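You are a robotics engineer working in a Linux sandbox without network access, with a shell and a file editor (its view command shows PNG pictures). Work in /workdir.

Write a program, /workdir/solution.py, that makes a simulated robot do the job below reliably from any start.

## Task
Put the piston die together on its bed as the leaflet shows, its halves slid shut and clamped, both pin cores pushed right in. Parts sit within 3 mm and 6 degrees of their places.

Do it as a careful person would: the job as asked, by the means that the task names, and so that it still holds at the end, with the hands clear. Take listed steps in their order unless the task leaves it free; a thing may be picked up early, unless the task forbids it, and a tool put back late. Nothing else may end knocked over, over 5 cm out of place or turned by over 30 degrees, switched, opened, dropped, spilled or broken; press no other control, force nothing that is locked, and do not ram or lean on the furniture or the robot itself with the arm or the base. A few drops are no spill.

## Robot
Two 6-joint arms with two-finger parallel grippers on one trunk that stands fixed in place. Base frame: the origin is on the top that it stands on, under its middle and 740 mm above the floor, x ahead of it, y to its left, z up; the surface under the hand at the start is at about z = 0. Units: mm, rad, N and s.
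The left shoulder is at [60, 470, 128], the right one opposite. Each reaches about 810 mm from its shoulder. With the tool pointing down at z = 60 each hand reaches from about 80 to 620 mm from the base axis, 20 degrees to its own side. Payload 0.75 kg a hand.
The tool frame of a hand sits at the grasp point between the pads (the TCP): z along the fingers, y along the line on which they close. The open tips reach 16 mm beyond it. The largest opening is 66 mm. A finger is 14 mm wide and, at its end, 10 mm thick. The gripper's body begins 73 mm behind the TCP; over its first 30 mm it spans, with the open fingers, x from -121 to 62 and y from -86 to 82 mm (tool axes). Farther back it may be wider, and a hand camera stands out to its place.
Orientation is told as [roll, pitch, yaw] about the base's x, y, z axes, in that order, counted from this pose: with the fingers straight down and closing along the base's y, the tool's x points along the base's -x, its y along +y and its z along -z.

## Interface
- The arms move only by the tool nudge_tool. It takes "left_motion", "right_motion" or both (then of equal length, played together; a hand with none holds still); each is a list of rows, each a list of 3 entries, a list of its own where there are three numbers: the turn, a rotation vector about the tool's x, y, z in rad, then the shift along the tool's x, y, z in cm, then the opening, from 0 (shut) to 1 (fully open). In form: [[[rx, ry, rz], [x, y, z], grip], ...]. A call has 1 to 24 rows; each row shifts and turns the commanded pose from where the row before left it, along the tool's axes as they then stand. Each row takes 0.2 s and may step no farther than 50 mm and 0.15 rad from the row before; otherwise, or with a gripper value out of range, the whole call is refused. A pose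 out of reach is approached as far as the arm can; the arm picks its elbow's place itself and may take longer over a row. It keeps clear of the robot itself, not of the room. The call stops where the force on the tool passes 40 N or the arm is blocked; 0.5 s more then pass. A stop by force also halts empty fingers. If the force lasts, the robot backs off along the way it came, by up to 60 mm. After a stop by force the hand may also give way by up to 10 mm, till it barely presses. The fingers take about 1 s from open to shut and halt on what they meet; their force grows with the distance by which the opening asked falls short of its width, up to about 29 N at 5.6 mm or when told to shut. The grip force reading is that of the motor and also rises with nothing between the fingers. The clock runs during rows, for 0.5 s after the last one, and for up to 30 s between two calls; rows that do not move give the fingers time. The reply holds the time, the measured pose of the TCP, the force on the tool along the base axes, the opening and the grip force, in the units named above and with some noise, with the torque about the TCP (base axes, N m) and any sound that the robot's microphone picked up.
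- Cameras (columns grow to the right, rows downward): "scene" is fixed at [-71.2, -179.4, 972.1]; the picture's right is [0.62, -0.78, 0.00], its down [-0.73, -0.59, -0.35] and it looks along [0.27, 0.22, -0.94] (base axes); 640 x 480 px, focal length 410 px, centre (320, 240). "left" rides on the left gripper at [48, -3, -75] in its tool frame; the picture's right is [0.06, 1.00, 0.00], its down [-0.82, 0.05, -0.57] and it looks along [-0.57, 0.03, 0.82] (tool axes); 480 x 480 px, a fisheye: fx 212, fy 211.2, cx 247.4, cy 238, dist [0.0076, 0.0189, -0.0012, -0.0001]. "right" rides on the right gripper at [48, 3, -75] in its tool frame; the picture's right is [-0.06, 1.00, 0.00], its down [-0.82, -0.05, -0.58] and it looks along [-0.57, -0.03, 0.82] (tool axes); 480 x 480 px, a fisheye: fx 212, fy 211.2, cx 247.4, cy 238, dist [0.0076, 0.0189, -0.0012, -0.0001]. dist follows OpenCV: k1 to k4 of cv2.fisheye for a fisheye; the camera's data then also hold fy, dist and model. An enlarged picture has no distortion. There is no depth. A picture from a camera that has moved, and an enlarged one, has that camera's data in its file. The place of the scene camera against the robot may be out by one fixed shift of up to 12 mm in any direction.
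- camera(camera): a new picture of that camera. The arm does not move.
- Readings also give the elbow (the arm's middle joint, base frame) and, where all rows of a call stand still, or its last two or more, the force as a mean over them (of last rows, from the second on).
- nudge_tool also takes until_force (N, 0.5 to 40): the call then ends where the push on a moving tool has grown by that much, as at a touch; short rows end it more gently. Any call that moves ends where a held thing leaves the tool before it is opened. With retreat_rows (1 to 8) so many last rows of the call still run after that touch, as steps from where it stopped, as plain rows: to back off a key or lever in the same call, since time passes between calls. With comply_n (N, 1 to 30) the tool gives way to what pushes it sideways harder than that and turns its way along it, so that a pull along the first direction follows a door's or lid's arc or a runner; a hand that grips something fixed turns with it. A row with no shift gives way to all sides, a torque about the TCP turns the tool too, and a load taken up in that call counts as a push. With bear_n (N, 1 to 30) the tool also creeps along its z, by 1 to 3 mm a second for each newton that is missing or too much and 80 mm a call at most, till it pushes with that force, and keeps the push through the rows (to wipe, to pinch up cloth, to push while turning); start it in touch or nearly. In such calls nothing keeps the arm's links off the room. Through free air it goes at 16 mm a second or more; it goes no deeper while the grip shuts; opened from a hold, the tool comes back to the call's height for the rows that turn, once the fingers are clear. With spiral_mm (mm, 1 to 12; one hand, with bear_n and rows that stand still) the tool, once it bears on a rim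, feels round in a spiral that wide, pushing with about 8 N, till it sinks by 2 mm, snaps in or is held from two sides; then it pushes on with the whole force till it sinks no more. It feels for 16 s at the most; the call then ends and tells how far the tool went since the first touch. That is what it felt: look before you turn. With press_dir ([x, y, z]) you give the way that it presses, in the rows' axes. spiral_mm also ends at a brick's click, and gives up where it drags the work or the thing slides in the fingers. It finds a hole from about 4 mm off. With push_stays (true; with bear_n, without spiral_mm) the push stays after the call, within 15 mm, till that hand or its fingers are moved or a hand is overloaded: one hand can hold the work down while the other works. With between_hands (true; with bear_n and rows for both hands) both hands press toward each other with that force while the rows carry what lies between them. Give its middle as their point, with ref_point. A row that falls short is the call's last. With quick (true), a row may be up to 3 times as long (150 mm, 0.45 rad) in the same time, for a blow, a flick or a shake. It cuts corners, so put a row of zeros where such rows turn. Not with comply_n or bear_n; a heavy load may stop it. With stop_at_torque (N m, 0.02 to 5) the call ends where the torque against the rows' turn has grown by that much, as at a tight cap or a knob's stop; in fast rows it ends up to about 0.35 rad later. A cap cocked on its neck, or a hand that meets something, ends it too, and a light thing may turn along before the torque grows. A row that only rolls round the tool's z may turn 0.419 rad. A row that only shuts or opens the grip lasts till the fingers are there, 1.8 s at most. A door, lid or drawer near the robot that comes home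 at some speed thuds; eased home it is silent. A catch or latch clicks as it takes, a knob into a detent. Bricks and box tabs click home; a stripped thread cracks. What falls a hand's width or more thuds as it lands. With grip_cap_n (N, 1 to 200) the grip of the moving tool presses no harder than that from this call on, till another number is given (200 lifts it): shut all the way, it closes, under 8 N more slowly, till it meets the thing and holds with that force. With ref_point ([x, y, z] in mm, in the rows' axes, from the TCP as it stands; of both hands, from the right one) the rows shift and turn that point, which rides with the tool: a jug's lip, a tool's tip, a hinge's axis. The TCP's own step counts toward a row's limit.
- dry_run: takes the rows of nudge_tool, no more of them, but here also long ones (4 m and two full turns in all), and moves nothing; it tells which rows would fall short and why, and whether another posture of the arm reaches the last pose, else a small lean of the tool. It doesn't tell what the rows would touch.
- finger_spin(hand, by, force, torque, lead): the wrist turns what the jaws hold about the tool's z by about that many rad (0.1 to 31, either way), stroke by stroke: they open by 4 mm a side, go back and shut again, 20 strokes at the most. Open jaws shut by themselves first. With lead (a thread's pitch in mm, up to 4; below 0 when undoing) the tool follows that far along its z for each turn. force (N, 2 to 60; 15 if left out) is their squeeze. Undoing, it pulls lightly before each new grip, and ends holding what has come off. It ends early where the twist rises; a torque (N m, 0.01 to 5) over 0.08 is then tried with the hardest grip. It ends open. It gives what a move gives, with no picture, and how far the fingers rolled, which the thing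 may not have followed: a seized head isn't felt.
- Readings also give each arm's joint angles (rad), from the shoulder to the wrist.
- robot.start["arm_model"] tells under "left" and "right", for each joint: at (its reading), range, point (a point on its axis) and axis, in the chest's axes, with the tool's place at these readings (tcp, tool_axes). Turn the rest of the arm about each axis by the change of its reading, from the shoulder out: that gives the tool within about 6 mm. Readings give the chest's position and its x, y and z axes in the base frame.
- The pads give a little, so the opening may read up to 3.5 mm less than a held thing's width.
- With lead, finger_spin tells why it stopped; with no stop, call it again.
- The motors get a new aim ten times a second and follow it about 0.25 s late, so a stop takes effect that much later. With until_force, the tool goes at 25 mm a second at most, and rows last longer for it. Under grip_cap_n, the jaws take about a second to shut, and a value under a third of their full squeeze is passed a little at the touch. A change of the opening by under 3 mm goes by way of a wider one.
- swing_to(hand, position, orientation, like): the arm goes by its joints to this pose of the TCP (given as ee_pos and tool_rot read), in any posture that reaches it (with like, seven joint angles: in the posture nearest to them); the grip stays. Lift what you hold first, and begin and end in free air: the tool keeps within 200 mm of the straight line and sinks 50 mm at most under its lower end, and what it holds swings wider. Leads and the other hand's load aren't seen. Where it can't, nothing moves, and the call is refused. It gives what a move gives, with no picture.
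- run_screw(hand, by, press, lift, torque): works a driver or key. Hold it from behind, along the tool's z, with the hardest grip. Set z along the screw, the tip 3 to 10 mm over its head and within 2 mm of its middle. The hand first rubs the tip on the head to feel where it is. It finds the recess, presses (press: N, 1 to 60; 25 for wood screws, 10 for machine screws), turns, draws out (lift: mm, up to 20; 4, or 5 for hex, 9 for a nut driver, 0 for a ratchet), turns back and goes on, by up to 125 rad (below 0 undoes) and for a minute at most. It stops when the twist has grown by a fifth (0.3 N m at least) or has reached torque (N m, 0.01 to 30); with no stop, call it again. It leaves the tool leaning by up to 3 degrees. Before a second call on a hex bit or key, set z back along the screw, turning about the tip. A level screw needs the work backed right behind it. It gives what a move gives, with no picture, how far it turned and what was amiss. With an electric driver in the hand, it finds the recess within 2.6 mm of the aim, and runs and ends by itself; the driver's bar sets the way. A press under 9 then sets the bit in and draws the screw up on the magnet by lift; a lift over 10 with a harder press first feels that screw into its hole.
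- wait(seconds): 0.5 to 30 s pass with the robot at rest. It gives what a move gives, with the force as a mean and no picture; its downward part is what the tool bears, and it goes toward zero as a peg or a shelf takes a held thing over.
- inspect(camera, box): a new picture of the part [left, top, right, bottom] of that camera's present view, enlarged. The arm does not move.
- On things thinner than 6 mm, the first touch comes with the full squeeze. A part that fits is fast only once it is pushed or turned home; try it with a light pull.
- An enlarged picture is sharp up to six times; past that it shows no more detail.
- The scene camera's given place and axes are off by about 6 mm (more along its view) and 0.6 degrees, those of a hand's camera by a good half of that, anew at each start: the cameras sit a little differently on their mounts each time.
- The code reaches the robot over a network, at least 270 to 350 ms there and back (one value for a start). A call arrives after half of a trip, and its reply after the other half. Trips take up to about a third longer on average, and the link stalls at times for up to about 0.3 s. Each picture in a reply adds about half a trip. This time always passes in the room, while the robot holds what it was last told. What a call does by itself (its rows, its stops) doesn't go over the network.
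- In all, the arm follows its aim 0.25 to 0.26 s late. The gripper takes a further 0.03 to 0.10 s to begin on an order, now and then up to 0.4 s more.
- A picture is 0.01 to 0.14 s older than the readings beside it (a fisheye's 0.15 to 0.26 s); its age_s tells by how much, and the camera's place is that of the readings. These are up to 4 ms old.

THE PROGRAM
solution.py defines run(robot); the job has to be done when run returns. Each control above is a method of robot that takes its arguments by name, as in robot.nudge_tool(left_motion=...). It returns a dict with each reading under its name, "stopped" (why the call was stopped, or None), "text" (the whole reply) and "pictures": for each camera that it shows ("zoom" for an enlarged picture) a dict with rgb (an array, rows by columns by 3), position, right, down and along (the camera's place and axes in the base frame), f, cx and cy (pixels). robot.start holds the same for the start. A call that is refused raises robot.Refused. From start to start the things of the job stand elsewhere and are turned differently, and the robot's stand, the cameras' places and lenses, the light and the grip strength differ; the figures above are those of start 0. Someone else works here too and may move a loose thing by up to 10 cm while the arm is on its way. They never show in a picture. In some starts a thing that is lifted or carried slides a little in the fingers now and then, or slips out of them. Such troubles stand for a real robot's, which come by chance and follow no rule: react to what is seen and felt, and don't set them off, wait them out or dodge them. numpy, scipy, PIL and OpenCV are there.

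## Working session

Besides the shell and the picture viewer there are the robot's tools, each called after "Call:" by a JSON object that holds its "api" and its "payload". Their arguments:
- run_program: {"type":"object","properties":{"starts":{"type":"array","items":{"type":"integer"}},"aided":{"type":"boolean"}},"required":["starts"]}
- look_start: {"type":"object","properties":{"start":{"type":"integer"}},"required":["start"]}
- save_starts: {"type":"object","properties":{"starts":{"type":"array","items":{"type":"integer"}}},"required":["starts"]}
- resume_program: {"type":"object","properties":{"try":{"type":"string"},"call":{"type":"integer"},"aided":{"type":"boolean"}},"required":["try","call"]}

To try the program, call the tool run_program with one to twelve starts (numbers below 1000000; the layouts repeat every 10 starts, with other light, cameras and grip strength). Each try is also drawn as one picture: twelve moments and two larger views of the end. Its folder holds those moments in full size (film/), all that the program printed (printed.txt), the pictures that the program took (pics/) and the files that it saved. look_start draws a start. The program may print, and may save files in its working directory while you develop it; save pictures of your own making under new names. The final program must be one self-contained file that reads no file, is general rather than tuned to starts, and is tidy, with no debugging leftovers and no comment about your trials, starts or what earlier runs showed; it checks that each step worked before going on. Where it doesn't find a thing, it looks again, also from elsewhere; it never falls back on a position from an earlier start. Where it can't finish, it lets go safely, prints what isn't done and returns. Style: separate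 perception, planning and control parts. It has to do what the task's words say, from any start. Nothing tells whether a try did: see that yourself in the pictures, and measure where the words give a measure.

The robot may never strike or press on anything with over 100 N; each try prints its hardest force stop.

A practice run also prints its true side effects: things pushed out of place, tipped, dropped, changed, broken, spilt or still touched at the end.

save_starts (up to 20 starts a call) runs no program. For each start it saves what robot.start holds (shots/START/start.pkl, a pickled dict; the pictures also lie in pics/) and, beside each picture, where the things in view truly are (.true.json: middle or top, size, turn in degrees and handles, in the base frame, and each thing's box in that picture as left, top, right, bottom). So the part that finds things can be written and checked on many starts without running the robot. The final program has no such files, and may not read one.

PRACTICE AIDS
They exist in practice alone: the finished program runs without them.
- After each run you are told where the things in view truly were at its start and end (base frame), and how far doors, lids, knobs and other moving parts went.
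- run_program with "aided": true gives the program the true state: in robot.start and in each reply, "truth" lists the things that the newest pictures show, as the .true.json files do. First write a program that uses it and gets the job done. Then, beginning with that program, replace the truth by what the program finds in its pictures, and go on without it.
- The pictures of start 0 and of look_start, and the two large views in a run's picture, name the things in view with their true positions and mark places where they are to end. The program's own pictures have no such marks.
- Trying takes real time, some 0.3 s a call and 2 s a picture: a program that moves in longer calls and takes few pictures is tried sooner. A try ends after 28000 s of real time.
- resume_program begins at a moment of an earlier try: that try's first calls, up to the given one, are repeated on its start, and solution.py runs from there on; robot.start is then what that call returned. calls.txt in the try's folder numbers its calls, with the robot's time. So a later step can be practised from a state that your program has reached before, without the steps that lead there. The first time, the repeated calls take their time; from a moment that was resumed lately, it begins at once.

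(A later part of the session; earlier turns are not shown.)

```bash
cd /workdir; cat src/45_plan.py src/50_control.py
```

```text
# =============================================================================================
# Planning: grasps and routes
# =============================================================================================

ALL_ROUND = tuple(range(0, 360, 15))
ALONG_X, ALONG_Y = (90, 270), (0, 180)
LEANS = (0, 10, -10, 20, -20, 32, -32, 41, -41, 49, -49)

# For each part: where the fingertips close on it, at which turns about its z, its width there,
# and the leans of the hand about the line of closing.
GRIPS = {
    "side core": [((0, 11.8, 21.0), ALONG_Y, 10.9, LEANS[:7]), ((0, 10.0, 20.0), ALONG_X, 35.0, LEANS[7:])],
    "wedge core": [((0, 0, 15.0), ALONG_X, 38.2, LEANS)],
    "left half": [((-6, 30.5, 42.0), (0,), 11.5, LEANS[:5]), ((-1, 30.5, 42.0), (180,), 11.5, LEANS[:5])],
    "right half": [((-6, -30.5, 42.0), (0,), 11.5, LEANS[:5]), ((-1, -30.5, 42.0), (180,), 11.5, LEANS[:5])],
    "clamp": [((0, 0, 26.5), ALONG_X, 15.8, LEANS), ((0, 0, 24.0), ALONG_Y, 30.0, LEANS)],
    "pin core": [((0, 0, 12.0), ALONG_Y, 21.2, [90 + lean for lean in LEANS])],
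    "dowel": [((0, 0, 20.5), ALL_ROUND, 9.9, LEANS)],
    "ring insert": [((0, 0, 7.0), ALL_ROUND, 51.8, LEANS[:5])],
    "foam filter": [((0, 0, 13.5), ALL_ROUND, 24.0, LEANS)],
    "crown die": [((0, 0, 16.0), ALL_ROUND, 37.7, LEANS[:7])],
    "pouring cup": [((0, 0, 35.0), ALL_ROUND, 41.5, LEANS)],
    "feeder sleeve": [((0, 0, 23.0), ALL_ROUND, 26.1, LEANS)],
}

# How far apart the fingertips stand to press on the rim of a hollow part.
RIMS = {"ring insert": 46, "crown die": 31, "pouring cup": 38, "feeder sleeve": 20}

# The squeeze for parts that may not bear the full one (N).
GENTLY = {"foam filter": 20}

HULLS = [Mesh(finger_faces(-6.0, FINGERTIPS[2])), KNUCKLE]
BODY_HULLS = [Mesh(prism(rectangle(-121, 62, -86, 86), -135, -71, BLACK)),
              Mesh(prism(oblong(55, 55), -260, -135, BLACK))]


def robot_points():
    """Points on the trunk's pole and on the arms' bases, in the base frame."""
    pole = [at_height(circle(radius, -0.17 * max(z - 40, 0)), z)
            for z in range(0, 420, 8) for radius in [52 if z < 40 else 36 if z < 100 else 22]]
    bases = [at_height(circle(radius, 60, y, 72), z) for y in (-470, 470)
             for z in range(0, 200, 8) for radius in ((105, 95, 85, 75) if z < 24 else (62,))]
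    return np.concatenate(pole + bases)


ROBOT_POINTS = robot_points()


class Obstacles:
    """Points on all that the gripper must keep clear of."""

    def __init__(self, bench, base, *but):
        self.low = np.vstack([np.zeros(3)] + [thing.pose(thing.kind.points) for thing in bench.known(*but)])
        self.card = bench.leaflet(KINDS["leaflet"].points) if bench.leaflet else np.zeros((0, 3))
        self.robot, self.nearby = base(ROBOT_POINTS), {}

    def _near(self, tool):
        """The things' points round the fingers, and a thinner cloud of those under the gripper's body."""
        key = tuple(np.round(tool.t[:2] / 20))
        if key not in self.nearby:
            away = np.linalg.norm(self.low[:, :2] - 20 * np.array(key), axis=1)
            self.nearby[key] = np.r_[self.low[away < 65], self.low[(away >= 65) & (away < 240)][::7]]
        return self.nearby[key]

    @staticmethod
    def _distance(points, tool, opening, least):
        local = tool.inverse(points)
        beside = np.c_[local[:, 0], np.abs(local[:, 1]) - opening / 2, local[:, 2]]
        for hulls, cloud in ((HULLS, beside), (BODY_HULLS, local)):
            for hull in hulls:
                near = cloud[((cloud > hull.low - abs(least)) & (cloud < hull.high + abs(least))).all(1)]
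                if len(near):
                    least = min(least, (near @ hull.normals.T - hull.offsets).max(1).min())
        return least

    def room(self, tool, opening):
        """How far the gripper is from the things and the table, and, less a margin, from the rest."""
        lowest = min(tool(hull.points + [0, side * opening / 2, 0])[:, 2].min()
                     for hull in HULLS[:1] + BODY_HULLS for side in (-1, 1))
        return min(self._distance(self._near(tool), tool, opening, 10), 3 * lowest, self.headroom(tool, opening))

    def headroom(self, tool, opening):
        """Room from the tall things; the robot has the last word on how near it may come to itself."""
        card, robot = (self._distance(points[np.abs(points[:, :2] - tool.t[:2]).max(1) < 260], tool, opening, 30)
                       for points in (self.card, self.robot))
        return (min(card, max(robot, robot / 10)) - 4) / 2

    def height_near(self, *places):
        """The height of the tallest thing near the line through the places."""
        tops = [HALF_HEIGHT]
        for start, end in zip(places, places[1:]):
            along = np.clip((self.low[:, :2] - start[:2]) @ unit(end[:2] - start[:2]),
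                            0, np.linalg.norm(end[:2] - start[:2]))
            off = self.low[:, :2] - start[:2] - along[:, None] * unit(end[:2] - start[:2])
            tops.append(self.low[np.linalg.norm(off, axis=1) < 100, 2].max(initial=0))
        return max(tops)


def line(start, end, step=35.0):
    """Poses along a straight move, one for each row."""
    change = end.minus(start)
    count = math.ceil(max(np.linalg.norm(change[:3]) / step, np.linalg.norm(change[3:]) / 0.12,
                          1e-6))
    return [start.toward(end, k / count) for k in range(1, count + 1)]


def posture_for(calibration, pose):
    """The joint angles for a pose with the elbow up and the forearm unrolled."""
    linkage = calibration.linkage
    reach = (pose.t - 200 * pose.R[:, 2] - linkage.points[1])[:2]
    home = (linkage.points[4] - linkage.points[1])[:2]
    waist = linkage.home[0] + linkage.axes[0, 2] * math.radians(wrap(math.degrees(
        math.atan2(reach[1], reach[0]) - math.atan2(home[1], home[0]))))
    guess = np.array([waist, 0.0, 1.6, 0.0, 1.5, 0.0])
    tool, jacobian = linkage.forward(guess)
    twist = tool.R.T @ pose.R
    guess[5] = math.radians(Pose(R=twist).yaw) * np.sign(jacobian[3:, 5] @ tool.R[:, 2])
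    angles = calibration.angles_for(pose, guess)
    angles[5] = wrap(angles[5], 2 * math.pi)
    return angles


def strain(calibration, pose):
    """How near a pose takes the arm to the ends of its joints: 0 if far, infinite if beyond."""
    angles = posture_for(calibration, pose)
    margins = np.min([angles - calibration.linkage.range[:, 0], calibration.linkage.range[:, 1] - angles], 0)
    margins[2] = min(margins[2], 0.6 * angles[2] - 0.1)
    missed = np.linalg.norm(calibration.tool(angles).t - pose.t) > 1
    return math.inf if missed or margins.min() < 0.08 else 12 * np.maximum(0.35 - margins, 0).sum()


def sweep(calibration, start, end):
    """Poses along the straight line from start to end, turning each joint the way that it can."""
    first, last = posture_for(calibration, start), posture_for(calibration, end)
    change = end.minus(start)
    count = 1 + math.ceil(max(np.linalg.norm(change[:3]) / 38, np.linalg.norm(change[3:]) / 0.125,
                              abs(last[5] - first[5]) / 0.14))
    shares = np.r_[(np.arange(count) + 0.5) / count, 1]
    turns = [calibration.tool(first + share * (last - first)).R for share in shares[:-1]] + [end.R]
    return [Pose(start.t + share * change[:3], R) for share, R in zip(shares, turns)]


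def routes(calibration, obstacles, start, end, hanging):
    """Ways from start to end: up, over the things and round the tall obstacles, and down.
    Those with room to spare come first."""
    middle = np.array([220.0, np.clip((start.t[1] + end.t[1]) / 2, -220, 220), 0.0])
    out = np.array([220.0, np.clip(start.t[1], -260, 260), 0.0])
    back = np.array([220.0, np.clip(end.t[1], -260, 260), 0.0])
    cramped = []
    for stops in ([], [Pose(middle, start.R)], [Pose(middle, end.R)], [Pose(out, start.R), Pose(back, end.R)],
                  [Pose(middle, start.R), Pose(middle, end.R)]):
        corners = [start] + stops + [end]
        height = obstacles.height_near(*(corner.t for corner in corners)) + hanging + 25
        corners = [corner.shifted(UP * max(0.0, height - corner.t[2])) for corner in corners]
        over = [pose for here, there in zip(corners, corners[1:]) for pose in sweep(calibration, here, there)]
        room = min(obstacles.headroom(pose, FULL_GAP) for pose in over)
        poses = line(start, corners[0], 25) + over + line(corners[-1], end, 20)
        if room > min(8, *(obstacles.headroom(corners[k], FULL_GAP) - 1 for k in (0, -1))):
            yield poses
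        else:
            cramped.append((room, poses))
    yield from (poses for _, poses in sorted(cramped, key=lambda one: -one[0]))


def vantages(calibration, obstacles, point, height, side):
    """Poses of the tool from which its camera looks down on a point of the table."""
    for share in (0.0, 0.4):
        x, y = point[:2] + share * ([220, 150 * side] - point[:2])
        poses = [Pose([x, y, height], about_z(side * yaw) @ POINTING_DOWN) for yaw in (-20, -80, 40, -140)]
        yield from [pose for pose in poses
                    if strain(calibration, pose) < 3 and obstacles.headroom(pose, FULL_GAP) > 4][:2]


class Grasp:
    """A way to move a part: the tool's pose on it, the openings in which the fingers come and go,
    and the turn about its z that the part is to end with."""

    def __init__(self, pose, width):
        self.pose, self.width, self.release = pose, width, min(width + 7, FULL_GAP)
        self.cost = self.opening = self.spin = None


def readings_of(thing):
    """The poses that a thing may be taken to have. A round one that lies is rolled so that its y
    is level, and may be taken by either end if they are alike."""
    pose, kind = thing.pose, thing.kind
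    if kind.repeats or not 45 < pose.tilt < 135:
        return [pose]
    across = unit(np.cross(UP, pose.R[:, 2]))
    pose = Pose(pose.t, np.c_[np.cross(across, pose.R[:, 2]), across, pose.R[:, 2]])
    return [pose] + [pose @ Pose(2 * kind.mesh.centre, about_x(180))] * (thing.name in REVERSIBLE)


def leaning(tool):
    return 180 - tool.tilt


class GraspPlanner:
    """Finds ways to take a thing from where it lies through some places."""

    STEEPEST, WORST = 52, 80

    def __init__(self, calibration, obstacles, thing, places):
        self.calibration, self.obstacles, self.thing, self.places = calibration, obstacles, thing, places
        self.costs = {}

    def _cost(self, tool, opening, rises):
        key = (*np.round(tool.t, 1), *np.round(tool.R, 2).flat, opening)
        if key not in self.costs:
            cost = math.inf if leaning(tool) > self.STEEPEST else leaning(tool) / 8 + max(
                strain(self.calibration, tool.shifted(UP * rise)) for rise in (0, 65))
            if math.isfinite(cost):
                room = min(self.obstacles.room(tool.shifted(UP * rise), opening) for rise in rises)
                cost += 16 / (min(room, 10) + 1) if room > 0.3 else 30 - 8 * room
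            self.costs[key] = cost
        return self.costs[key]

    def _rated(self, grasp):
        thing, tool = self.thing, self.thing.pose @ grasp.pose
        grasp.cost, grasp.opening = min(
            (self._cost(tool, opening, (0, 8, 20, 40)) + extra, opening)
            for opening, extra in ((min(grasp.width + 14, FULL_GAP), 0), (grasp.release, 2)))
        if grasp.cost < self.WORST:
            repeats = thing.kind.repeats
            cost, grasp.spin = min(
                (max(self._cost(place @ placed(yaw=spin) @ grasp.pose, grasp.release, (0, 10, 25))
                     for place in self.places), spin)
                for spin in (range(0, 360, 360 // repeats) if repeats else ALL_ROUND))
            grasp.cost += cost + 10 * sum(np.linalg.norm(tool.minus(tried)[3:]) < 0.4 for tried in thing.tried)
        return grasp

    def _off_the_floor(self, pose):
        """A grasp's pose, raised if its fingertips would come too near what the thing lies on."""
        thing, tool = self.thing, self.thing.pose @ pose
        lack = thing.pose(thing.kind.mesh.points)[:, 2].min() + 1.8 - tool(HULLS[0].points)[:, 2].min()
        return thing.pose.inverse @ tool.shifted(UP * np.clip(lack, 0, 4))

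    def grasps(self):
        """Yields the grasps, the best first; those that lean more are rated only if need be."""
        ranks, rated = {}, []
        for point, spins, width, leans in GRIPS[self.thing.name]:
            for spin, lean in itertools.product(spins, leans):
                R = about_z(spin) @ POINTING_DOWN @ about_y(lean)
                grasp = Grasp(self._off_the_floor(Pose(point - R @ PAD, R)), width)
                ranks.setdefault(round(leaning(self.thing.pose @ grasp.pose) / 10), []).append(grasp)
        for rank in sorted(ranks):
            rated = sorted(rated + [self._rated(grasp) for grasp in ranks[rank]], key=lambda grasp: grasp.cost)
            while rated and rated[0].cost < 12 + 3 * rank:
                yield rated.pop(0)
        yield from (grasp for grasp in rated if grasp.cost < self.WORST)
# =============================================================================================
# Control: moving a soft arm with sticky joints to where it should be
# =============================================================================================

class Friction:
    """How far each joint trails its command: the middle and the half-width of its dead band.
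    The shoulder sags and sticks the more the farther the arm is stretched out."""

    STRETCHED = np.array([[0, -0.024, 0, 0, 0, 0], [0, 0.011, 0, 0, 0, 0]])
    LOADED = np.array([0.1, 1.0, 1.0, 0.3, 0.5, 0.2])

    def __init__(self):
        self.middle = np.array([0.0, -15.0, -7.0, 0.0, 0.0, 0.0]) / 1000
        self.width = np.array([2.3, 11.5, 8.5, 2.5, 4.0, 4.0]) / 1000
        self.covariance = np.array([np.diag([0.008 * loaded, 0.25 * width]) ** 2
                                    for loaded, width in zip(self.LOADED, self.width)])

    def lead(self, way, reach):
        middle, width = self.STRETCHED * (reach / 400 - 1)
        return self.middle + middle + way * (self.width + width)

    def learn(self, miss, way, driven, travel):
        self.covariance[:, 0, 0] += self.LOADED ** 2 * (0.001 ** 2 + (0.004 * travel) ** 2)
        self.covariance[:, 1, 1] += (0.02 * self.width) ** 2
        slopes = np.c_[np.ones(6), way]
        spread = np.einsum("jab,jb->ja", self.covariance, slopes)
        gain = spread / ((spread * slopes).sum(1) + 0.002 ** 2)[:, None] * driven[:, None]
        self.middle = self.middle + gain[:, 0] * miss
        self.width = np.clip(self.width + gain[:, 1] * miss, 0.0005, 0.04)
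        self.covariance -= gain[:, :, None] * spread[:, None, :]

    def doubt(self):
        """Allows for a change of the load."""
        self.covariance[:, 0, 0] += (0.01 * self.LOADED) ** 2


def row(step, opening):
    return [turn_vector(step.R).tolist(), (step.t / 10).tolist(), float(np.clip(opening / FULL_GAP, 0, 1))]


class Arm:
    """One arm and its gripper. All poses are true poses of the tool, as far as they are known."""

    SETTLING_ROWS = 3

    def __init__(self, robot, hand):
        self.robot, self.hand = robot, hand
        self.calibration = Calibration(robot.start, hand)
        self.linkage = self.calibration.linkage
        self.friction = Friction()
        self._note(robot.start)
        self.aim = self.commanded = self.angles
        self.way, self.queued = np.zeros(6), []
        self.take_over(robot.start)
        self.opening = FULL_GAP
        self.held = self.hold = self.gripped = None
        self.slid = False

    @property
    def pose(self):
        return self.calibration.tool(self.angles)

    def _note(self, reply):
        angles = np.array(reply[self.hand + "_joint angles"], float)[self.linkage.moving]
        self.angles = self.linkage.inverse(read_tool(reply, self.hand), angles)
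        self.gap = reply[self.hand + "_finger_gap"]
        self.stopped, self.force = reply["stopped"], np.array(reply[self.hand + "_contact_force"])

    def take_over(self, reply):
        """Makes the pose that was read the commanded one, from which all rows count."""
        self._note(self.robot.swing_to(
            hand=self.hand, position=list(reply[self.hand + "_ee_pos"]),
            orientation=list(reply[self.hand + "_tool_rot"]), like=list(reply[self.hand + "_joint angles"])))

    def _rows(self, steps):
        rows, last = [], self.linkage.forward(self.commanded)[0]
        for aim, opening in steps:
            pose = self.linkage.forward(aim)[0]
            change = pose.minus(last)
            count = int(max(np.linalg.norm(change[:3]) / 49, np.linalg.norm(change[3:]) / 0.147)) + 1
            for left in range(count, 0, -1):
                following = last.toward(pose, 1 / left)
                step, last = last.inverse @ following, following
                rows.append(row(step, opening))
        return rows

    def _send(self, aims, **options):
        """Plays what is queued and then the joint aims; tells whether the arm got through."""
        steps, self.queued = self.queued + [(aim, self.opening) for aim in aims], []
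        rows = self._rows(steps)
        for first in range(0, len(rows), 24):
            reply = self.robot.nudge_tool(**{self.hand + "_motion": rows[first:first + 24]}, **options)
            self._note(reply)
            if self.stopped or "out of reach" in reply["text"] or "would meet" in reply["text"]:
                self.aim = self.commanded = self.angles
                self.friction.doubt()
                return False
        self.aim = self.commanded = steps[-1][0]
        return True

    def _lead(self, angles):
        wrist = self.linkage.forward(angles)[0]([0, 0, -200])
        return self.friction.lead(self.way, np.linalg.norm((wrist - self.linkage.points[0])[:2]))

    def _spare_reversals(self, step, angles, tip, way):
        """A joint step that puts the tip as well beside its way, but rather leans the tool a little
        or misses the depth than turn the shoulder or the elbow back through its dead band."""
        tool, jacobian = self.linkage.forward(angles)
        along = np.outer(way, way)
        weights = np.block([[(np.eye(3) - along) / 0.2 + along / 1.0, np.zeros((3, 3))],
                            [np.zeros((3, 3)), np.eye(3) / math.radians(0.4)]])
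        effect, options = weights @ lever(tool.R @ tip) @ jacobian, []
        for moving in ([0, 1, 2, 3, 4, 5], [0, 2, 3, 4, 5], [0, 1, 3, 4, 5], [0, 3, 4, 5]):
            option = np.zeros(6)
            option[moving] = np.linalg.lstsq(effect[:, moving], effect @ step, rcond=None)[0]
            turned_back = (option * self.way < 0)[1:3].sum()
            options.append((((effect @ (option - step)) ** 2).sum() + 8 * turned_back, option))
        return min(options, key=lambda one: one[0])[1]

    def follow(self, poses, opening=None, touching=False, fine=None):
        """Leads each joint through its dead band so that the tool passes through the poses.
        For a fine move, `fine` gives the tool's point that matters and the way it is going."""
        self.opening = self.opening if opening is None else opening
        before = self.angles
        self.calibration.travel(np.linalg.norm(poses[-1].minus(self.pose) * [1, 1, 1, 100, 100, 100]))
        aims, aim, reached, driven = [], self.aim, self.angles, np.zeros(6, bool)
        for pose in poses:
            step = self.calibration.angles_for(pose, reached) - reached
            if fine:
                step = self._spare_reversals(step, reached, *fine)
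            moves = np.abs(step) > 0.0007
            self.way = np.where(moves, np.sign(step), self.way)
            reached, driven = reached + moves * step, driven | moves
            aim = np.where(moves, reached + self._lead(reached), aim)
            aims.append(aim)
        through = self._send(aims + [aim] * self.SETTLING_ROWS)
        if through and not touching:
            self.friction.learn(reached - self.angles, self.way, driven,
                                np.linalg.norm(self.angles - before))
        return through

    def can_follow(self, poses):
        """Asks the robot whether the arm gets through the poses without meeting itself."""
        rows, last, angles = [], self.linkage.forward(self.commanded)[0], self.angles
        for number, pose in enumerate(poses):
            angles = self.calibration.angles_for(pose, angles)
            if (len(poses) - 1 - number) % math.ceil(len(poses) / 24) == 0:
                following = self.linkage.forward(angles)[0]
                step, last = last.inverse @ following, following
                rows.append(row(step, self.opening))
        try:
            return "fall short" not in self.robot.dry_run(**{self.hand + "_motion": rows})["text"]
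        except self.robot.Refused:
            return False

    def relax(self, share=1.0):
        """Begins the next move by taking the strain out of the joints, where they stand."""
        self.way = np.zeros(6)
        self.aim = self.aim + share * (self.angles + self._lead(self.angles) - self.aim)
        self.queued.append((self.aim, self.opening))
        self.friction.doubt()

    def open(self, opening):
        """Begins the next move by opening the fingers."""
        self.opening = opening
        self.queued += [(self.aim, opening)] * 2

    def shut(self, force):
        self.opening = 0.0
        self._send([self.aim] * 2, grip_cap_n=force)
```

```bash
cd /workdir; cat src/60_skills.py
```

```text
# =============================================================================================
# Control: picking parts up and fitting them
# =============================================================================================

class Trouble(Exception):
    """A step went wrong in a way that calls for a new start of it."""


class Seat:
    """Where a part belongs. It goes in along `way`, and meets its mouth `entry` mm before the end.
    The fingers take it to `short` mm before the end, and may leave it if it sticks within `enough`;
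    a half is then slid from `slide` mm away."""

    def __init__(self, label, name, frame, pose, entry, enough, play=0.8, way=(0, 0, -1), short=0.0,
                 slide=(0, 0, 0)):
        self.label, self.name, self.frame, self.local = label, name, frame, pose
        self.entry, self.enough, self.play, self.short = entry, enough, play, short
        self.local_way, self.local_slide = np.array(way, float), np.array(slide, float)
        self.level = way[2] == 0
        self.mouths = [entry] + [15.0] * (entry > 30)
        mesh = KINDS[name].mesh
        self.tip = np.r_[mesh.centre[:2] * (KINDS[name].repeats == 1), mesh.low[2]]

    def spun(self, degrees):
        """The same seat, for the part turned about its z."""
        seat = copy.copy(self)
        seat.local = self.local @ placed(yaw=degrees)
        return seat

    @property
    def pose(self):
        return self.frame() @ self.local

    @property
    def way(self):
        return self.frame().R @ self.local_way

    @property
    def slide(self):
        return self.frame().R @ self.local_slide

    @property
    def way_out(self):
        return unit(self.slide) if self.slide.any() else -self.way

    def before(self, distance):
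        """The part's pose so far before the end of its way in."""
        return self.pose.shifted(self.slide - distance * self.way)

    def miss(self, pose):
        """How far a part at this pose is from home, and by how many degrees it is turned."""
        kind, relative = KINDS[self.name], self.pose.inverse @ pose
        spun = wrap(relative.yaw, 360 / kind.repeats) if kind.repeats else 0.0
        return np.linalg.norm(relative.t), math.hypot(relative.tilt, spun)

    def holds(self, pose):
        """Whether a part at this pose is at least on its way in."""
        distance, turned_by = self.miss(pose)
        beside = np.linalg.norm(np.cross(pose.t - self.pose.t, self.way))
        return beside < 3 and distance < self.entry + 2 and turned_by < 12


class Hand:
    """An arm with its camera, and what they can do together."""

    def __init__(self, robot, bench, side):
        self.bench, self.arm = bench, Arm(robot, side)
        self.eye, self.calibration = Eye(robot, bench, self.arm), self.arm.calibration
        self.sign, self.parked = 1 if side == "left" else -1, False
        self.grasp, self.taken_at, self.leaving = None, None, []

    def obstacles(self, *but):
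        return Obstacles(self.bench, self.calibration.base, *but)

    def routes(self, start, end):
        arm = self.arm
        load = arm.hold(arm.held.kind.mesh.points) if arm.held else np.zeros((1, 3))
        hanging = max(FINGERTIPS[2], -(load @ start.R[2]).min())
        return routes(self.calibration, self.obstacles(), start, end, hanging)

    def route(self, start, end):
        return next(self.routes(start, end))

    def follow(self, poses, **options):
        """Moves through the poses; tells whether nothing stopped the arm."""
        arm, self.parked = self.arm, False
        through = arm.follow(poses, **options)
        if arm.held and ("left the tool" in (arm.stopped or "") or arm.gap < self.grasp.width / 2):
            thing, arm.held = arm.held, None
            thing.lose(arm.pose(arm.hold(thing.kind.mesh.centre)), fallen=True)
            raise Trouble(f"the {thing.name} slipped out of the fingers")
        return through

    def go(self, pose, step, **options):
        return self.follow(line(self.arm.pose, pose, step), **options)

    def travel(self, pose, opening=None):
        """Goes to a pose clear of everything; by another way, if the arm can't take the first."""
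        arm, leaving, self.leaving = self.arm, self.leaving, []
        poses = leaving + self.route(leaving[-1] if leaving else arm.pose, pose)
        for _ in range(3):
            if self.follow(poses + [pose], opening=opening):
                return
            poses = next(filter(arm.can_follow, self.routes(arm.pose, pose)), None)
            if poses is None:
                break
        raise Trouble("the arm was stopped on its way")

    def over(self, x, y, z, yaw):
        """A pose of the tool pointing down, given for the left hand and mirrored for the right."""
        return self.calibration.base @ Pose([x, self.sign * y, z], about_z(self.sign * yaw) @ POINTING_DOWN)

    def park(self):
        if not self.parked:
            self.travel(self.over(260, 400, 220, 0), FULL_GAP)
        self.parked = True

    def rise(self):
        """Lifts the fingers straight up from among the things."""
        pose, self.leaving = self.arm.pose, []
        self.arm.relax()
        self.follow([pose.shifted(UP * rise) for rise in (3, 8, 15, 23, 32)])

    def note(self, *words):
        pass

    # Picking up

    def approach(self, thing, grasp):
        """Brings the open fingers round a thing, looking at it again on the way."""
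        def above(rise):
            return (thing.pose @ grasp.pose).shifted(UP * rise)

        def expect_it():
            if thing.doubted or not thing.sighted:
                thing.doubted = True
                raise Trouble(f"the {thing.name} isn't where it was")

        tips = above(0)(FINGERTIPS)[2]
        top = thing.pose(thing.kind.mesh.points)[:, 2].max() - tips
        self.travel(above(max(top + 32, 62 - tips)), grasp.opening)
        thing.sighted = False
        self.eye.look()
        expect_it()
        through = self.go(above(top + 5), 8, fine=(PAD, UP))
        self.eye.look(above(0)(PAD))
        expect_it()
        if not (through and self.close_in(above(0))):
            thing.doubted = True
            raise Trouble(f"something keeps the fingers from the {thing.name}")

    def close_in(self, goal):
        """Lowers the open fingers to a pose, and anew if they come to rest off it."""
        miss = -UP
        for step in (4, 3, 3, 3):
            if miss[2] > 0:
                self.go(goal.shifted(UP * 7), 4)
            if not self.go(goal, step, fine=(PAD, UP)):
                return False
            miss = goal(PAD) - self.arm.pose(PAD)
            self.note("at grasp", goal.inverse(self.arm.pose(PAD)) - PAD)
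            if np.linalg.norm(miss[:2]) < 1.6 and abs(miss[2]) < 1.5:
                break
        return np.abs(miss).max() < 3

    def pick(self, thing, grasp):
        arm, self.grasp = self.arm, grasp
        self.approach(thing, grasp)
        arm.shut(GENTLY.get(thing.name, 200))
        if not grasp.width - 4.5 < arm.gap < grasp.width + 2.5:
            thing.doubted = True
            self.let_go()
            raise Trouble(f"the fingers missed the {thing.name}")
        thing.lift()
        self.taken_at, arm.held, arm.gripped = arm.pose, thing, arm.pose.inverse @ thing.former
        arm.gripped = arm.hold = arm.gripped.shifted([0, -arm.gripped(grasp.pose(PAD))[1], 0])
        self.eye.see_gripped(self.look_at_hand())
        arm.relax()
        self.leaving = [arm.pose.shifted(thing.way_out * out) for out in (2, 5, 10, 16, 24, 34)]

    def let_go(self, pushing=False):
        """Opens the fingers and lifts them clear; if so told, they keep half of their push till then."""
        self.arm.relax(0.5 if pushing else 1.0)
        self.arm.open(self.grasp.release)
        self.arm.held = None
        self.rise()

    # Putting in

    def look_at_hand(self):
        arm = self.arm
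        foot = arm.hold([0, 0, arm.held.kind.mesh.low[2]])
        return self.eye.look(arm.pose((foot + FINGERTIPS) / 2)) or self.eye.last

    def watch(self):
        """The held part's pose on the bench, from a new picture."""
        self.eye.see_held(self.look_at_hand())
        return self.arm.pose @ self.arm.hold

    def offset(self, seat):
        """How far the held part's tip still has to go, and how far it lies beside its way."""
        miss = seat.before(0)(seat.tip) - self.arm.pose(self.arm.hold(seat.tip))
        return miss @ seat.way, seat.way * (miss @ seat.way) - miss

    def advance(self, seat, distance, aside=(0, 0, 0), step=3.0, touching=False):
        hold = self.arm.hold
        return self.go(seat.before(distance).shifted(aside) @ hold.inverse, step, touching=touching,
                       fine=(hold(seat.tip), seat.way))

    def line_up(self, seat, aside):
        """Brings the held part to just before the seat's mouth."""
        for gap in (6.5, 4.5, 3.0, 2.0, 1.5, 1.0):
            if not self.advance(seat, seat.entry + gap, aside, 5):
                raise Trouble(f"the {seat.name} met something on its way")
            turned_by = seat.miss(self.watch())[1]
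            left, beside = self.offset(seat)
            self.note("line", left - seat.entry, beside - aside, turned_by)
            if left < seat.entry + 9 and np.linalg.norm(beside - aside) < seat.play and turned_by < 1.8:
                break

    def feed(self, seat, aside):
        """Feeds the part in, by strides short enough to press only lightly on what stops it.
        Tells whether it has got far enough."""
        left, stalls, end = self.offset(seat)[0], 0, seat.short - 4
        while stalls < 3:
            mouth = max((mouth for mouth in seat.mouths if mouth < left + 2), default=None)
            aim = max(end if mouth is None else min(mouth, left) - 4, left - 10) - 2 * stalls
            through = self.advance(seat, aim, aside, touching=True)
            before, (left, beside) = left, self.offset(seat)
            self.note("feed", left, beside, self.arm.force)
            if left < seat.short + 1.2 and (seat.short or aim <= end + 1):
                break
            stalls = stalls + 1 if before - left < 1.2 else 0
            astray = left > seat.entry - 2 and np.linalg.norm(beside - aside) > seat.play + 0.8
            if not through or astray or stalls and -self.arm.force @ seat.way > 10 + 5 * seat.level:
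                break
        if left > seat.short + 1.2:
            self.watch()
            self.note("fed", *self.offset(seat))
        return self.offset(seat)[0] < seat.enough

    def slide_home(self, seat):
        self.arm.relax()
        for beyond in (3, 6, 10):
            self.go(seat.pose.shifted(-beyond * seat.way_out) @ self.arm.hold.inverse, 4, touching=True)
            gap = (self.watch().t - seat.pose.t) @ seat.way_out
            self.note("slid", gap, self.arm.force)
            if gap < 0.9:
                return
        raise Trouble(f"the {seat.name} doesn't slide shut")

    def insert(self, seat):
        """Carries the held part to a seat, puts it in and lets go of it."""
        hover = seat.before(seat.entry + 18).shifted(UP * 14 * (1 + seat.way[2]))
        self.travel(hover @ self.arm.hold.inverse)
        self.eye.look()
        self.watch()
        across = unit(np.cross(seat.way, seat.frame().R[:, 0]))
        for tries, angle in enumerate((None, None, None, 90, 270, 0, 180)):
            aside = np.zeros(3) if angle is None else 1.2 * turn(seat.way * math.radians(angle)) @ across
            self.line_up(seat, aside)
            if self.feed(seat, aside):
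                if seat.slide.any():
                    self.slide_home(seat)
                return self.let_go(seat.level)
            self.advance(seat, seat.entry + 12, step=4, touching=True)
            if tries and self.arm.slid and not self.arm.held.socketed:
                break
            self.watch()
        raise Trouble(f"the {seat.name} doesn't go in")

    def press(self, seat, proud):
        """Pushes a part that stands so far out of its seat home with the fingertips."""
        arm, way, corner = self.arm, seat.way, FINGERTIPS
        R = pointed(arm.pose.R, -UP, 1 - 10 / max(leaning(arm.pose), 10))
        if seat.level:
            R = pointed(R, unit(0.5 * way - UP))
            corner = np.array([1 + 8 * np.sign(way @ R[:, 0]), 0, 17])
        top = seat.pose(np.r_[seat.tip[:2], KINDS[seat.name].mesh.high[2]])

        def at(back, rise=0.0):
            return Pose(top - back * way + rise * UP - R @ corner, R)

        ready, above = at(proud + 6), at(proud + 6, 18)
        arm.open(RIMS.get(seat.name, 5))
        self.follow(line(arm.pose, above, 12) + line(above, ready, 6), fine=(corner, way))
        self.eye.look(top)
        for beyond in (2, 5) if seat.level else (3, 7):
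            self.go(at(-beyond), 3, touching=True, fine=(corner, way))
            self.note("pressed", (top - arm.pose(corner)), arm.force)
            if (top - arm.pose(corner)) @ way < 1.0:
                break
        self.follow([at(0), at(4), at(6, 4), at(6, 12)], touching=True)
        self.follow([at(6, 22)], opening=max(arm.opening, 30))

    def set_down(self):
        """Lowers the held part onto the spot that it was taken from, and lets go of it."""
        thing, points = self.arm.held, self.arm.held.kind.mesh.points
        sagged = thing.former(points)[:, 2].min() - (self.taken_at @ self.arm.hold)(points)[:, 2].min()
        down = self.taken_at.shifted(UP * max(sagged, 0))
        self.travel(down.shifted(thing.way_out * 30))
        self.go(down, 4, touching=True, fine=(PAD, UP))
        self.let_go()

    def put_back(self):
        """Gets rid of what the hand holds, where it was taken from."""
        thing = self.arm.held
        try:
            if thing.socketed:
                self.insert(Seat("its socket", thing.name, Pose, thing.former, 10 + 5 * (thing.name != "dowel"), 6))
            else:
                self.set_down()
            thing.put(thing.former, FOUND, thing.drift)
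        except Trouble:
            if self.arm.held:
                self.go(self.arm.pose.shifted(-12 * UP), 4, touching=True)
                thing.lose(self.arm.pose.t, fallen=True)
                self.let_go()
```

```bash
cd /workdir; cat src/70_job.py; cat dev/log.py dev/trace.py; cat tmp/stats.py
```

```text
# =============================================================================================
# The job
# =============================================================================================

# Where a hand goes to look over its side of the table: x, y, z, turn, and the fingers' opening.
OUTLOOKS = [(215, 150, 215, -20, 66), (320, 270, 200, -20, 35), (110, 190, 190, -80, 15)]
SPARE_OUTLOOKS = [(250, 60, 250, 0, 66), (180, 100, 250, -45, 66), (290, 130, 240, -70, 66)]
# Points of the table's left side to look down on when something is missing.
NOOKS = [(60, 80), (40, 280), (200, 330), (350, 300), (340, 90), (200, 180)]
RACKS = {"left": ["core rack", "pin rack"], "right": ["dowel rack", "pin rack"]}
LOOSE = ["left half", "right half", "crown die", "clamp", "clamp", "pouring cup", "foam filter",
         "feeder sleeve", "ring insert"]
ATTEMPTS = 8


class Job:
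    def __init__(self, robot):
        self.bench, self.mishaps = Bench(), (Trouble, robot.Refused)
        self.hands = [Hand(robot, self.bench, side) for side in ("right", "left")]
        bed, die = self.bed_frame, self.die_frame
        self.seats = [
            Seat("right side core", "side core", bed, placed(0, 0, DISC_TOP, 180), 15, 6, play=1.0),
            Seat("left side core", "side core", bed, placed(0, 0, DISC_TOP), 15, 6, play=1.0),
            Seat("wedge core", "wedge core", bed, placed(0, 0, DISC_TOP), 46, 7, play=1.0),
            Seat("left half", "left half", bed, placed(0, 0, BED_TOP), 8, 2.5, play=1.1, slide=(0, 32, 0)),
            Seat("right half", "right half", bed, placed(0, 0, BED_TOP), 8, 2.5, play=1.1, slide=(0, -32, 0)),
            Seat("far clamp", "clamp", die, placed(51, 0, 28), 18, 7, play=1.4),
            Seat("near clamp", "clamp", die, placed(-77, 0, 28), 18, 7, play=1.4),
            Seat("left pin core", "pin core", die, Pose([0, 44, 20.3], LYING), 26, 6, way=(0, -1, 0)),
            Seat("right pin core", "pin core", die, Pose([0, -44, 20.3], LYING.T), 26, 6, way=(0, 1, 0)),
            Seat("ring insert", "ring insert", die, placed(0, 0, 38), 10, 8.5, short=6),
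            Seat("left dowel", "dowel", die, placed(29, 26, 38), 10, 4.5),
            Seat("right dowel", "dowel", die, placed(29, -26, 38), 10, 4.5),
            Seat("foam filter", "foam filter", die, placed(-50, 0, 38), 10, 6.5),
            Seat("crown die", "crown die", die, placed(0, 0, 48), 18, 4),
            Seat("pouring cup", "pouring cup", die, placed(-50, 0, 48), 7, 3.5),
            Seat("feeder sleeve", "feeder sleeve", self.crown_frame, placed(0, 0, 10), 14, 7),
        ]

    def named(self, name):
        return [thing for thing in self.bench.things if thing.name == name]

    def bed_frame(self):
        return self.bench.bed.pose

    def die_frame(self):
        left, right = self.named("left half")[0].pose, self.named("right half")[0].pose
        middle = left.toward(right, 0.5)
        return placed(*middle.t[:2], BED_TOP, middle.yaw)

    def crown_frame(self):
        return self.named("crown die")[0].pose

    def use(self, hand):
        for other in self.hands:
            if other is not hand:
                other.park()
        return hand

    def nearest_hands(self, y):
        return sorted(self.hands, key=lambda hand: -hand.sign * y)

    def survey(self):
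        """Looks over the table with each hand, and finds the bed, the racks and the loose parts."""
        bench, views = self.bench, []
        for hand in self.hands:
            racks, own = [bench.add(name) for name in RACKS[hand.arm.hand]], []
            for number, (*place, opening) in enumerate(OUTLOOKS + SPARE_OUTLOOKS):
                if number >= len(OUTLOOKS) and len(own) > 1:
                    break
                self.use(hand).travel(hand.over(*place), opening)
                view = hand.eye.look()
                hand.eye.measure_fingers(hand.eye.last.picture)
                own += [view] if view else []
                for rack in racks:
                    if rack.pose is None:
                        bench.find(rack, own)
            if not own:
                raise Trouble("the bed isn't to be seen")
            views += own
        bench.leaflet = find_leaflet(views, bench.scenery())
        for name in LOOSE:
            bench.find(bench.add(name), views)

    def overlook(self, point, count, height=170):
        """Takes a hand to places above a point, one after another."""
        hand = self.use(self.nearest_hands(point[1] - self.bench.bed.pose.t[1] / 2)[0])
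        reachable = (pose for pose in vantages(hand.calibration, hand.obstacles(), point, height, hand.sign)
                     if hand.arm.can_follow(hand.route(hand.arm.pose, pose)))
        for pose in itertools.islice(reachable, count):
            hand.travel(pose, FULL_GAP)
            yield hand

    def seek(self, thing, seat):
        """Looks for a thing round its last place, and then all over the table."""
        if thing.pose is not None:
            thing.lose(thing.centre)
        points = [np.array([x, side * y, 0.0]) for side in (1, -1) for x, y in NOOKS]
        places, hands = [thing.former] if thing.former else [], []
        if thing.lost_at is not None:
            points.sort(key=lambda point: np.linalg.norm(point - thing.lost_at))
            hands = self.overlook(thing.lost_at, 3)
            if np.linalg.norm((thing.lost_at - seat.pose.t)[:2]) < 65:
                places += [seat.pose.shifted(seat.way_out * out) for out in (0, 6, 13, 22, 32)]
        for hand in itertools.chain(hands, *(self.overlook(point, 1) for point in points)):
            views = [hand.eye.look() or hand.eye.last]
            if self.bench.find_again(thing, views, places) if thing.loose else self.bench.find(thing, views):
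                self.hands[0].note("found", thing.name, thing.pose.t, thing.pose.tilt, thing.pose.yaw)
                return

    def part_for(self, seat):
        """The part that is to go into a seat. Such parts, or their rack, are sought if they are missing."""
        for thing in self.bench.missing():
            if seat.name in [thing.name] + [name for name, _ in SEATS.get(thing.name, [])]:
                self.seek(thing, seat)
        things = [thing for thing in self.named(seat.name) if not thing.fitted and thing not in self.bench.missing()]
        if not things:
            raise Trouble(f"the {seat.name} isn't to be seen")
        return min(things, key=lambda thing: (not thing.fallen, np.linalg.norm(thing.centre - seat.before(100).t)))

    def choose(self, thing, seat):
        """The hand to move a part to its seat, and the grasp."""
        short = seat.enough - 2.5 if thing.pose.tilt > 45 and not seat.level else seat.short
        places = [seat.before(short), seat.pose.shifted(-short * seat.way), seat.before(seat.entry + 12)]
        for hand in self.nearest_hands(thing.centre[1] - seat.pose.t[1] / 2):
            for thing.pose in readings_of(thing):
                planner = GraspPlanner(hand.calibration, hand.obstacles(thing), thing, places)
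                for grasp in itertools.islice(planner.grasps(), 10):
                    start, end = thing.pose @ grasp.pose, places[0] @ placed(yaw=grasp.spin) @ grasp.pose
                    if self.use(hand).arm.can_follow(hand.route(hand.arm.pose, start) + hand.route(start, end)):
                        thing.tried.append(start)
                        return hand, grasp
        raise Trouble(f"no grasp reaches the {seat.name}")

    def fit(self, seat):
        thing = self.part_for(seat)
        if thing.fallen and seat.holds(thing.pose):
            thing.fallen, thing.way_out = False, -seat.way
            for hand in self.overlook(seat.pose.t, 1 - seat.level, thing.centre[2] + 70):
                return self.confirm(hand, thing, seat)
        hand, grasp = self.choose(thing, seat)
        seat = seat.spun(grasp.spin)
        hand.note("grasp", hand.arm.hand, grasp.cost, leaning(thing.pose @ grasp.pose), (thing.pose @ grasp.pose).R[:, 0], (seat.pose @ grasp.pose).R[:, 0])
        hand.pick(thing, grasp)
        hand.insert(seat)
        self.confirm(hand, thing, seat)

    @staticmethod
    def confirm(hand, thing, seat):
        """Checks that a part sits in its seat once it is let go of, and presses it in if it stands out."""
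        proud, thing.fallen = seat.short, False
        for _ in range(3):
            if proud:
                hand.press(seat, proud + 1)
            pose = hand.eye.measure(thing, [seat.pose.shifted(seat.way_out * out) for out in (0, 4, 8, 13)])
            if pose is None:
                thing.lose(seat.pose.t, fallen=True)
                raise Trouble(f"the {thing.name} isn't in its place")
            thing.put(pose, SEATED, SEATED)
            if seat.slide.any() and abs(pose.t[2] - BED_TOP) < 2.5 and pose.tilt < 3:
                thing.put(placed(*pose.t[:2], BED_TOP, pose.yaw), SLIDING, SLIDING)
            thing.way_out = -seat.way
            (distance, turned_by), pressed = seat.miss(thing.pose), bool(proud)
            proud = (seat.pose.t - thing.pose.t) @ seat.way
            hand.note("done", (seat.pose.inverse @ pose).t, turned_by)
            if distance < 3 and turned_by < 5 and proud < (1.8 if seat.level and not pressed else 2.6):
                thing.fitted = True
                return
            if proud < 0.6 * distance:
                break
        raise Trouble(f"the {thing.name} isn't right home")

    def attempt(self, label, step, *arguments):
        """Carries out a step; if it goes wrong, says so and frees the hands. Tells whether it worked."""
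        try:
            step(*arguments)
            return True
        except self.mishaps as mishap:
            print(f"{label}: {mishap}")
        for hand in self.hands:
            with contextlib.suppress(*self.mishaps):
                if hand.arm.held:
                    hand.put_back()
                elif hand.arm.pose.t[2] < 130:
                    hand.rise()
        return False

    def complete(self, seat):
        return any(self.attempt(seat.label, self.fit, seat) for _ in range(ATTEMPTS))


def run(robot):
    job = Job(robot)
    seats = list(job.seats)
    if job.attempt("looking round", job.survey):
        while seats and job.complete(seats[0]):
            seats.pop(0)
    for hand in job.hands:
        job.attempt("parking", hand.park)
    print("Not done: " + ", ".join(seat.label for seat in seats) if seats else "The die is put together.")


import pickle as _pickle
class Log:
    def __init__(s,robot): s.robot=robot; s.items=[('start',{},robot.start)]; s.start=robot.start; s.Refused=robot.Refused; s.tag=''; s.wall={}
    def __getattr__(s,name):
        def f(**k):
            import time; t=time.time(); r=getattr(s.robot,name)(**k); s.wall[name]=round(s.wall.get(name,0)+time.time()-t,1); r['tag']=s.tag; s.items.append((name,k,r))
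            x=r.get('text','')
            if name!='dry_run' and (r.get('stopped') or 'out of reach' in x or 'would meet' in x or r.get('sound')): print(f'  [{len(s.items)-1}] !!',r.get('stopped'),r.get('sound'),' | '.join(l for l in x.split('\n') if ':' not in l[:24] or 'reach' in l or 'meet' in l)[:300])
            return r
        return f
    def now(s): return [r['t'] for _,_,r in s.items if 't' in r][-1]
    def save(s):
        pics={}; items=[]
        for i,(n,k,r) in enumerate(s.items):
            r=dict(r)
            if r.get('pictures'):
                pics[i]={c:cv2.imencode('.png',p['rgb'])[1] for c,p in r['pictures'].items()}; r['pictures']={c:{**p,'rgb':None} for c,p in r['pictures'].items()}
            items.append((n,k,r))
        _pickle.dump(items,open('log.pkl','wb')); keys=list(pics)
        for j in range(0,len(keys),60): _pickle.dump({i:pics[i] for i in keys[j:j+60]},open(f'logpics{j//60}.pkl','wb'))
np.set_printoptions(precision=2,suppress=True,linewidth=170)


# ---- development tail: trace, checkpoints, overlays
import os as _os, time as _time, traceback as _tb
np.set_printoptions(precision=2,suppress=True,linewidth=170)
RESUME=None; STOP=99; OVERLAYS=False; SKIP=(); GO_ON=False
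if _os.path.exists('/workdir/dev/opts.py'): exec(open('/workdir/dev/opts.py').read())
_G=globals(); _L=None
def _calls(): return _L.base+len(_L.items)-1
def _note(self,*w): print(f'  [{_calls()}]',*[f'{x:.2f}' if isinstance(x,float) else np.array(x) if isinstance(x,tuple) else x for x in w],flush=True)
Hand.note=_note
def _overlay(ps,im):
    hit=((ps.trust>0.1)&(np.abs(ps.misses())<1.5)).any(1) if len(ps) else []
    for u,h in zip(ps.pixels(),hit):
        x,y=np.rint(u).astype(int); im[max(y,0):y+1+(not h),max(x,0):x+1]=(0,255,0) if h else (255,0,255)
_S={}
def _m(p): return (p.t,p.R)
def _dump(eye,view):
    a=eye.arm; tool=view.camera.pose@eye.calibration.camera_in_tool.inverse
    _S[_calls()]=dict(i=len(_L.items)-1,hand=a.hand,cam=_m(view.camera.pose),tool=_m(tool),gap=a.gap,things=[(eye.bench.things.index(t),t.name,_m(t.pose),t.fitted) for t in eye.bench.known()],held=a.held and (a.held.name,_m(tool@a.hold)))
    if not OVERLAYS: return
    im=(255*(view.picture.rgb/255.)**.7).astype(np.uint8); a=eye.arm; cam=Placement(view.camera.pose); tool=cam.pose@eye.calibration.camera_in_tool.inverse
    b=[Body(t.kind.mesh,Placement(t.pose)) for t in eye.bench.known()]+gripper_bodies(Placement(tool),Pose(),a.gap,True)
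    if a.held: b.append(Body(a.held.kind.mesh,Placement(tool@a.hold)))
    if eye.bench.known(): _overlay(fit([(view.picture,cam,b)],(3,),5)[0],im)
    cv2.putText(im,str(_calls()),(4,16),0,.5,(255,255,0),1); cv2.imwrite(f'ov_{_calls():04d}.png',im[...,::-1])
_look=Eye.look; _see=Eye.see_held
def _look2(self,focus=None):
    v=_look(self,focus)
    if v is None: print(f'  [{_calls()}] look failed')
    _dump(self,self.last)
    return v
def _see2(self,view,*a):
    old=self.arm.hold; anchor=self.arm.gripped; _see(self,view,*a); ok=self.arm.hold is not old; d=(self.arm.hold@Pose(old.inverse(PAD))).minus(Pose(PAD,old.R))
    if not ok or np.linalg.norm(d[:3])>.5 or np.linalg.norm(d[3:])>.02: print(f'  [{_calls()}] held',ok,'slip' if anchor is not self.arm.gripped else '',d[:3],np.degrees(d[3:]),self.arm.gap)
    _dump(self,view); return ok
Eye.look=_look2; Eye.see_held=_see2
_judge=judge
def judge(*a,**k):
    r=_judge(*a,**k)
    if len(a)>4: print('    judge',np.array(r))
    return r
def run(robot):
    global _L
    _L=robot=Log(robot); robot.base=0; first=0; w0=_time.time()
    try:
        job=Job(robot); job.survey(); print('survey:',[t.name for t in job.bench.things if t.pose is None],job.bench.bed.pose.t,job.bench.bed.pose.yaw)
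        for n,seat in list(enumerate(job.seats))[first:STOP]:
            if n in SKIP: continue
            print(f'== {n} {seat.label} at call {_calls()} t={_L.now():.0f} wall={_time.time()-w0:.0f} cpu={_time.process_time():.0f}'); robot.tag=seat.label
            if not job.complete(seat):
                if not GO_ON: break
                t=[t for t in job.named(seat.name) if not t.fitted][0]; t.put(seat.pose,SEATED,SEATED); t.fitted=True
        else:
            for hand in job.hands: hand.park()
    except Exception: _tb.print_exc()
    finally: print('end',_L.now(),_time.time()-w0,_L.wall); robot.save(); _pickle.dump(_S,open('states.pkl','wb'))
import sys,re,glob,collections
rows=collections.defaultdict(list)
for pat in sys.argv[1:]:
  for d in sorted(glob.glob(f'/workdir/runs/{pat}*')):
    try: L=open(d+'/printed.txt').read().split('\n')
    except: continue
    seat=None; cur=None
    for l in L:
        m=re.match(r'== (\d+) (.*) at call',l)
        if m: seat=(int(m[1]),m[2]); cur=dict(run=d.split('start')[-1],g=0,f=0,s=0,p=0,t=0,h=''); rows[seat].append(cur); continue
        if cur is None: continue
        if '] grasp ' in l: cur['g']+=1; cur['h']+=l.split()[2][0]
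        if '] fed ' in l: cur['f']+=1
        if ' slip ' in l: cur['s']+=1
        if '] pressed' in l: cur['p']+=1
        if l.startswith(seat[1]+':'): cur['t']+=1
for seat in sorted(rows):
    print(f'{seat[0]:2d} {seat[1][:15]:15s}',' '.join(f"{c['run']}{c['h']}:"+(''.join(f'{k}{c[k]}' for k in 'fspt' if c[k]) or '.') for c in rows[seat]))
```

```bash
cd /workdir; python tmp/stats.py 031; ls runs/031_start54; for d in runs/031_*; do echo $d; grep -E "^[a-z ]+:|!!" $d/printed.txt | head -8; done
```

```text
 0 right side core 50l:. 51l:. 52l:. 53l:f1 54l:. 55l:. 56l:. 57l:. 58l:. 59l:. 60l:. 67l:.
 1 left side core  50l:. 51l:. 52l:. 53ll:f1t1 54l:. 55l:. 56l:. 57l:. 58l:. 59l:. 60l:. 67l:.
 2 wedge core      50l:. 51l:. 52l:. 53l:. 54l:. 55l:. 56l:. 57l:. 58l:f1 59l:. 60l:. 67l:.
 3 left half       50l:. 51l:s1 52l:. 53l:s1 54l:s1 55l:s1 56l:s1 57l:s1 58l:s2 59l:. 60ll:s1t1 67l:s1
 4 right half      50r:. 51r:s1 52r:. 53r:. 54r:. 55rr:s1t1 56r:s1 57r:s1 58r:s1 59r:. 60r:s1 67r:f1s1
 5 far clamp       50l:. 51l:s1 52l:. 53l:. 54l:. 55l:. 56l:. 57l:. 58l:. 59l:. 60l:. 67l:.
 6 near clamp      50l:. 51l:. 52l:. 53l:. 54l:. 55l:. 56l:. 57l:. 58l:. 59l:. 60l:. 67l:.
 7 left pin core   50l:. 51l:. 52l:f1 53ll:t1 54l:. 55l:. 56l:. 57l:. 58l:. 59l:. 60l:. 67l:.
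 8 right pin core  50r:. 51r:. 52r:. 53r:. 54r:. 55r:. 56r:. 57r:. 58r:. 59r:s1 60r:. 67r:f4s1
 9 ring insert     50l:p1 51l:p1 52ll:p1t1 53l:p1 54l:s1p2 55l:p1 56l:p1 57l:f1s1p1 58l:p2 59l:p1 60l:p1 67l:p1
10 left dowel      50r:. 51r:. 52r:. 53r:. 54r:. 55r:. 56r:. 57r:s1 58rr:t1 59r:. 60r:. 67r:.
11 right dowel     50r:. 51r:. 52r:. 53r:. 54r:. 55r:. 56r:. 57r:f1 58r:. 59r:. 60rr:s1t1 67r:f1
12 foam filter     50r:f1 51r:f1 52r:. 53r:f1 54r:f1 55r:f1 56r:f1s1 57r:f1 58r:. 59r:f1 60r:f1 67r:f2
13 crown die       50r:. 51r:. 52r:. 53r:. 54r:f1 55r:. 56r:. 57r:. 58r:. 59r:. 60r:. 67r:.
14 pouring cup     50r:. 51r:. 52r:. 53r:. 54r:. 55r:. 56r:. 57r:. 58r:. 59r:. 60r:. 67r:.
15 feeder sleeve   50r:. 51r:. 52r:. 53r:. 54r:. 55r:. 56r:. 57r:f2 58r:. 59r:. 60r:. 67r:f1
calls.txt
film
film.png
log.pkl
logpics0.pkl
logpics1.pkl
logpics2.pkl
pics
printed.txt
solution.py
states.pkl
runs/031_start50
survey: [] [202.21  47.36   0.  ] 1.785748683921359
runs/031_start51
survey: [] [203.38  -0.32   0.  ] 2.5825367552975416
runs/031_start52
survey: [] [208.36  57.94  -0.  ] 0.7618036779048436
ring insert: the fingers missed the ring insert
runs/031_start53
survey: [] [215.25  38.98  -0.  ] 0.6955376532927199
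  [49] !! stopped in row 12 (left hand): the held thing left the tool; the commanded pose is now the measured one None left joints allow a turn about the tool's z of: [3.316, -2.618] | stopped in row 12 (left hand): the held thing left the tool; the commanded pose is now the measured one
left side core: the side core slipped out of the fingers
  [196] !! stopped in row 14 (left hand): the held thing left the tool; the commanded pose is now the measured one None left joints allow a turn about the tool's z of: [2.443, -3.665] | stopped in row 14 (left hand): the held thing left the tool; the commanded pose is now the measured one
left pin core: the pin core slipped out of the fingers
runs/031_start54
survey: [] [211.16  37.37  -0.  ] 1.5416660841856056
  [244] !! stopped in row 4 (left hand): the held thing left the tool; the commanded pose is now the measured one None left joints allow a turn about the tool's z of: [5.411, -0.524] | stopped in row 4 (left hand): the held thing left the tool; the commanded pose is now the measured one
runs/031_start55
survey: [] [219.88   0.07   0.  ] -2.8366046674336354
right half: the right half isn't where it was
runs/031_start56
survey: [] [216.95  47.06  -0.  ] -0.09665173990080231
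runs/031_start57
survey: [] [201.77 -51.65   0.  ] 1.7233050034942736
runs/031_start58
survey: [] [211.03 -49.27   0.  ] 2.246506385850222
left dowel: the dowel isn't where it was
runs/031_start59
survey: [] [204.32  -4.09   0.  ] 2.362646168782408
runs/031_start60
survey: [] [209.89  44.09  -0.  ] 2.420562741257944
  [90] !! stopped in row 14 (left hand): the held thing left the tool; the commanded pose is now the measured one None left joints allow a turn about the tool's z of: [0.698, -5.236] | stopped in row 14 (left hand): the held thing left the tool; the commanded pose is now the measured one
left half: the left half slipped out of the fingers
right dowel: the dowel isn't where it was
runs/031_start67
survey: [] [206.   -54.65   0.  ] 1.4942865462519987
```

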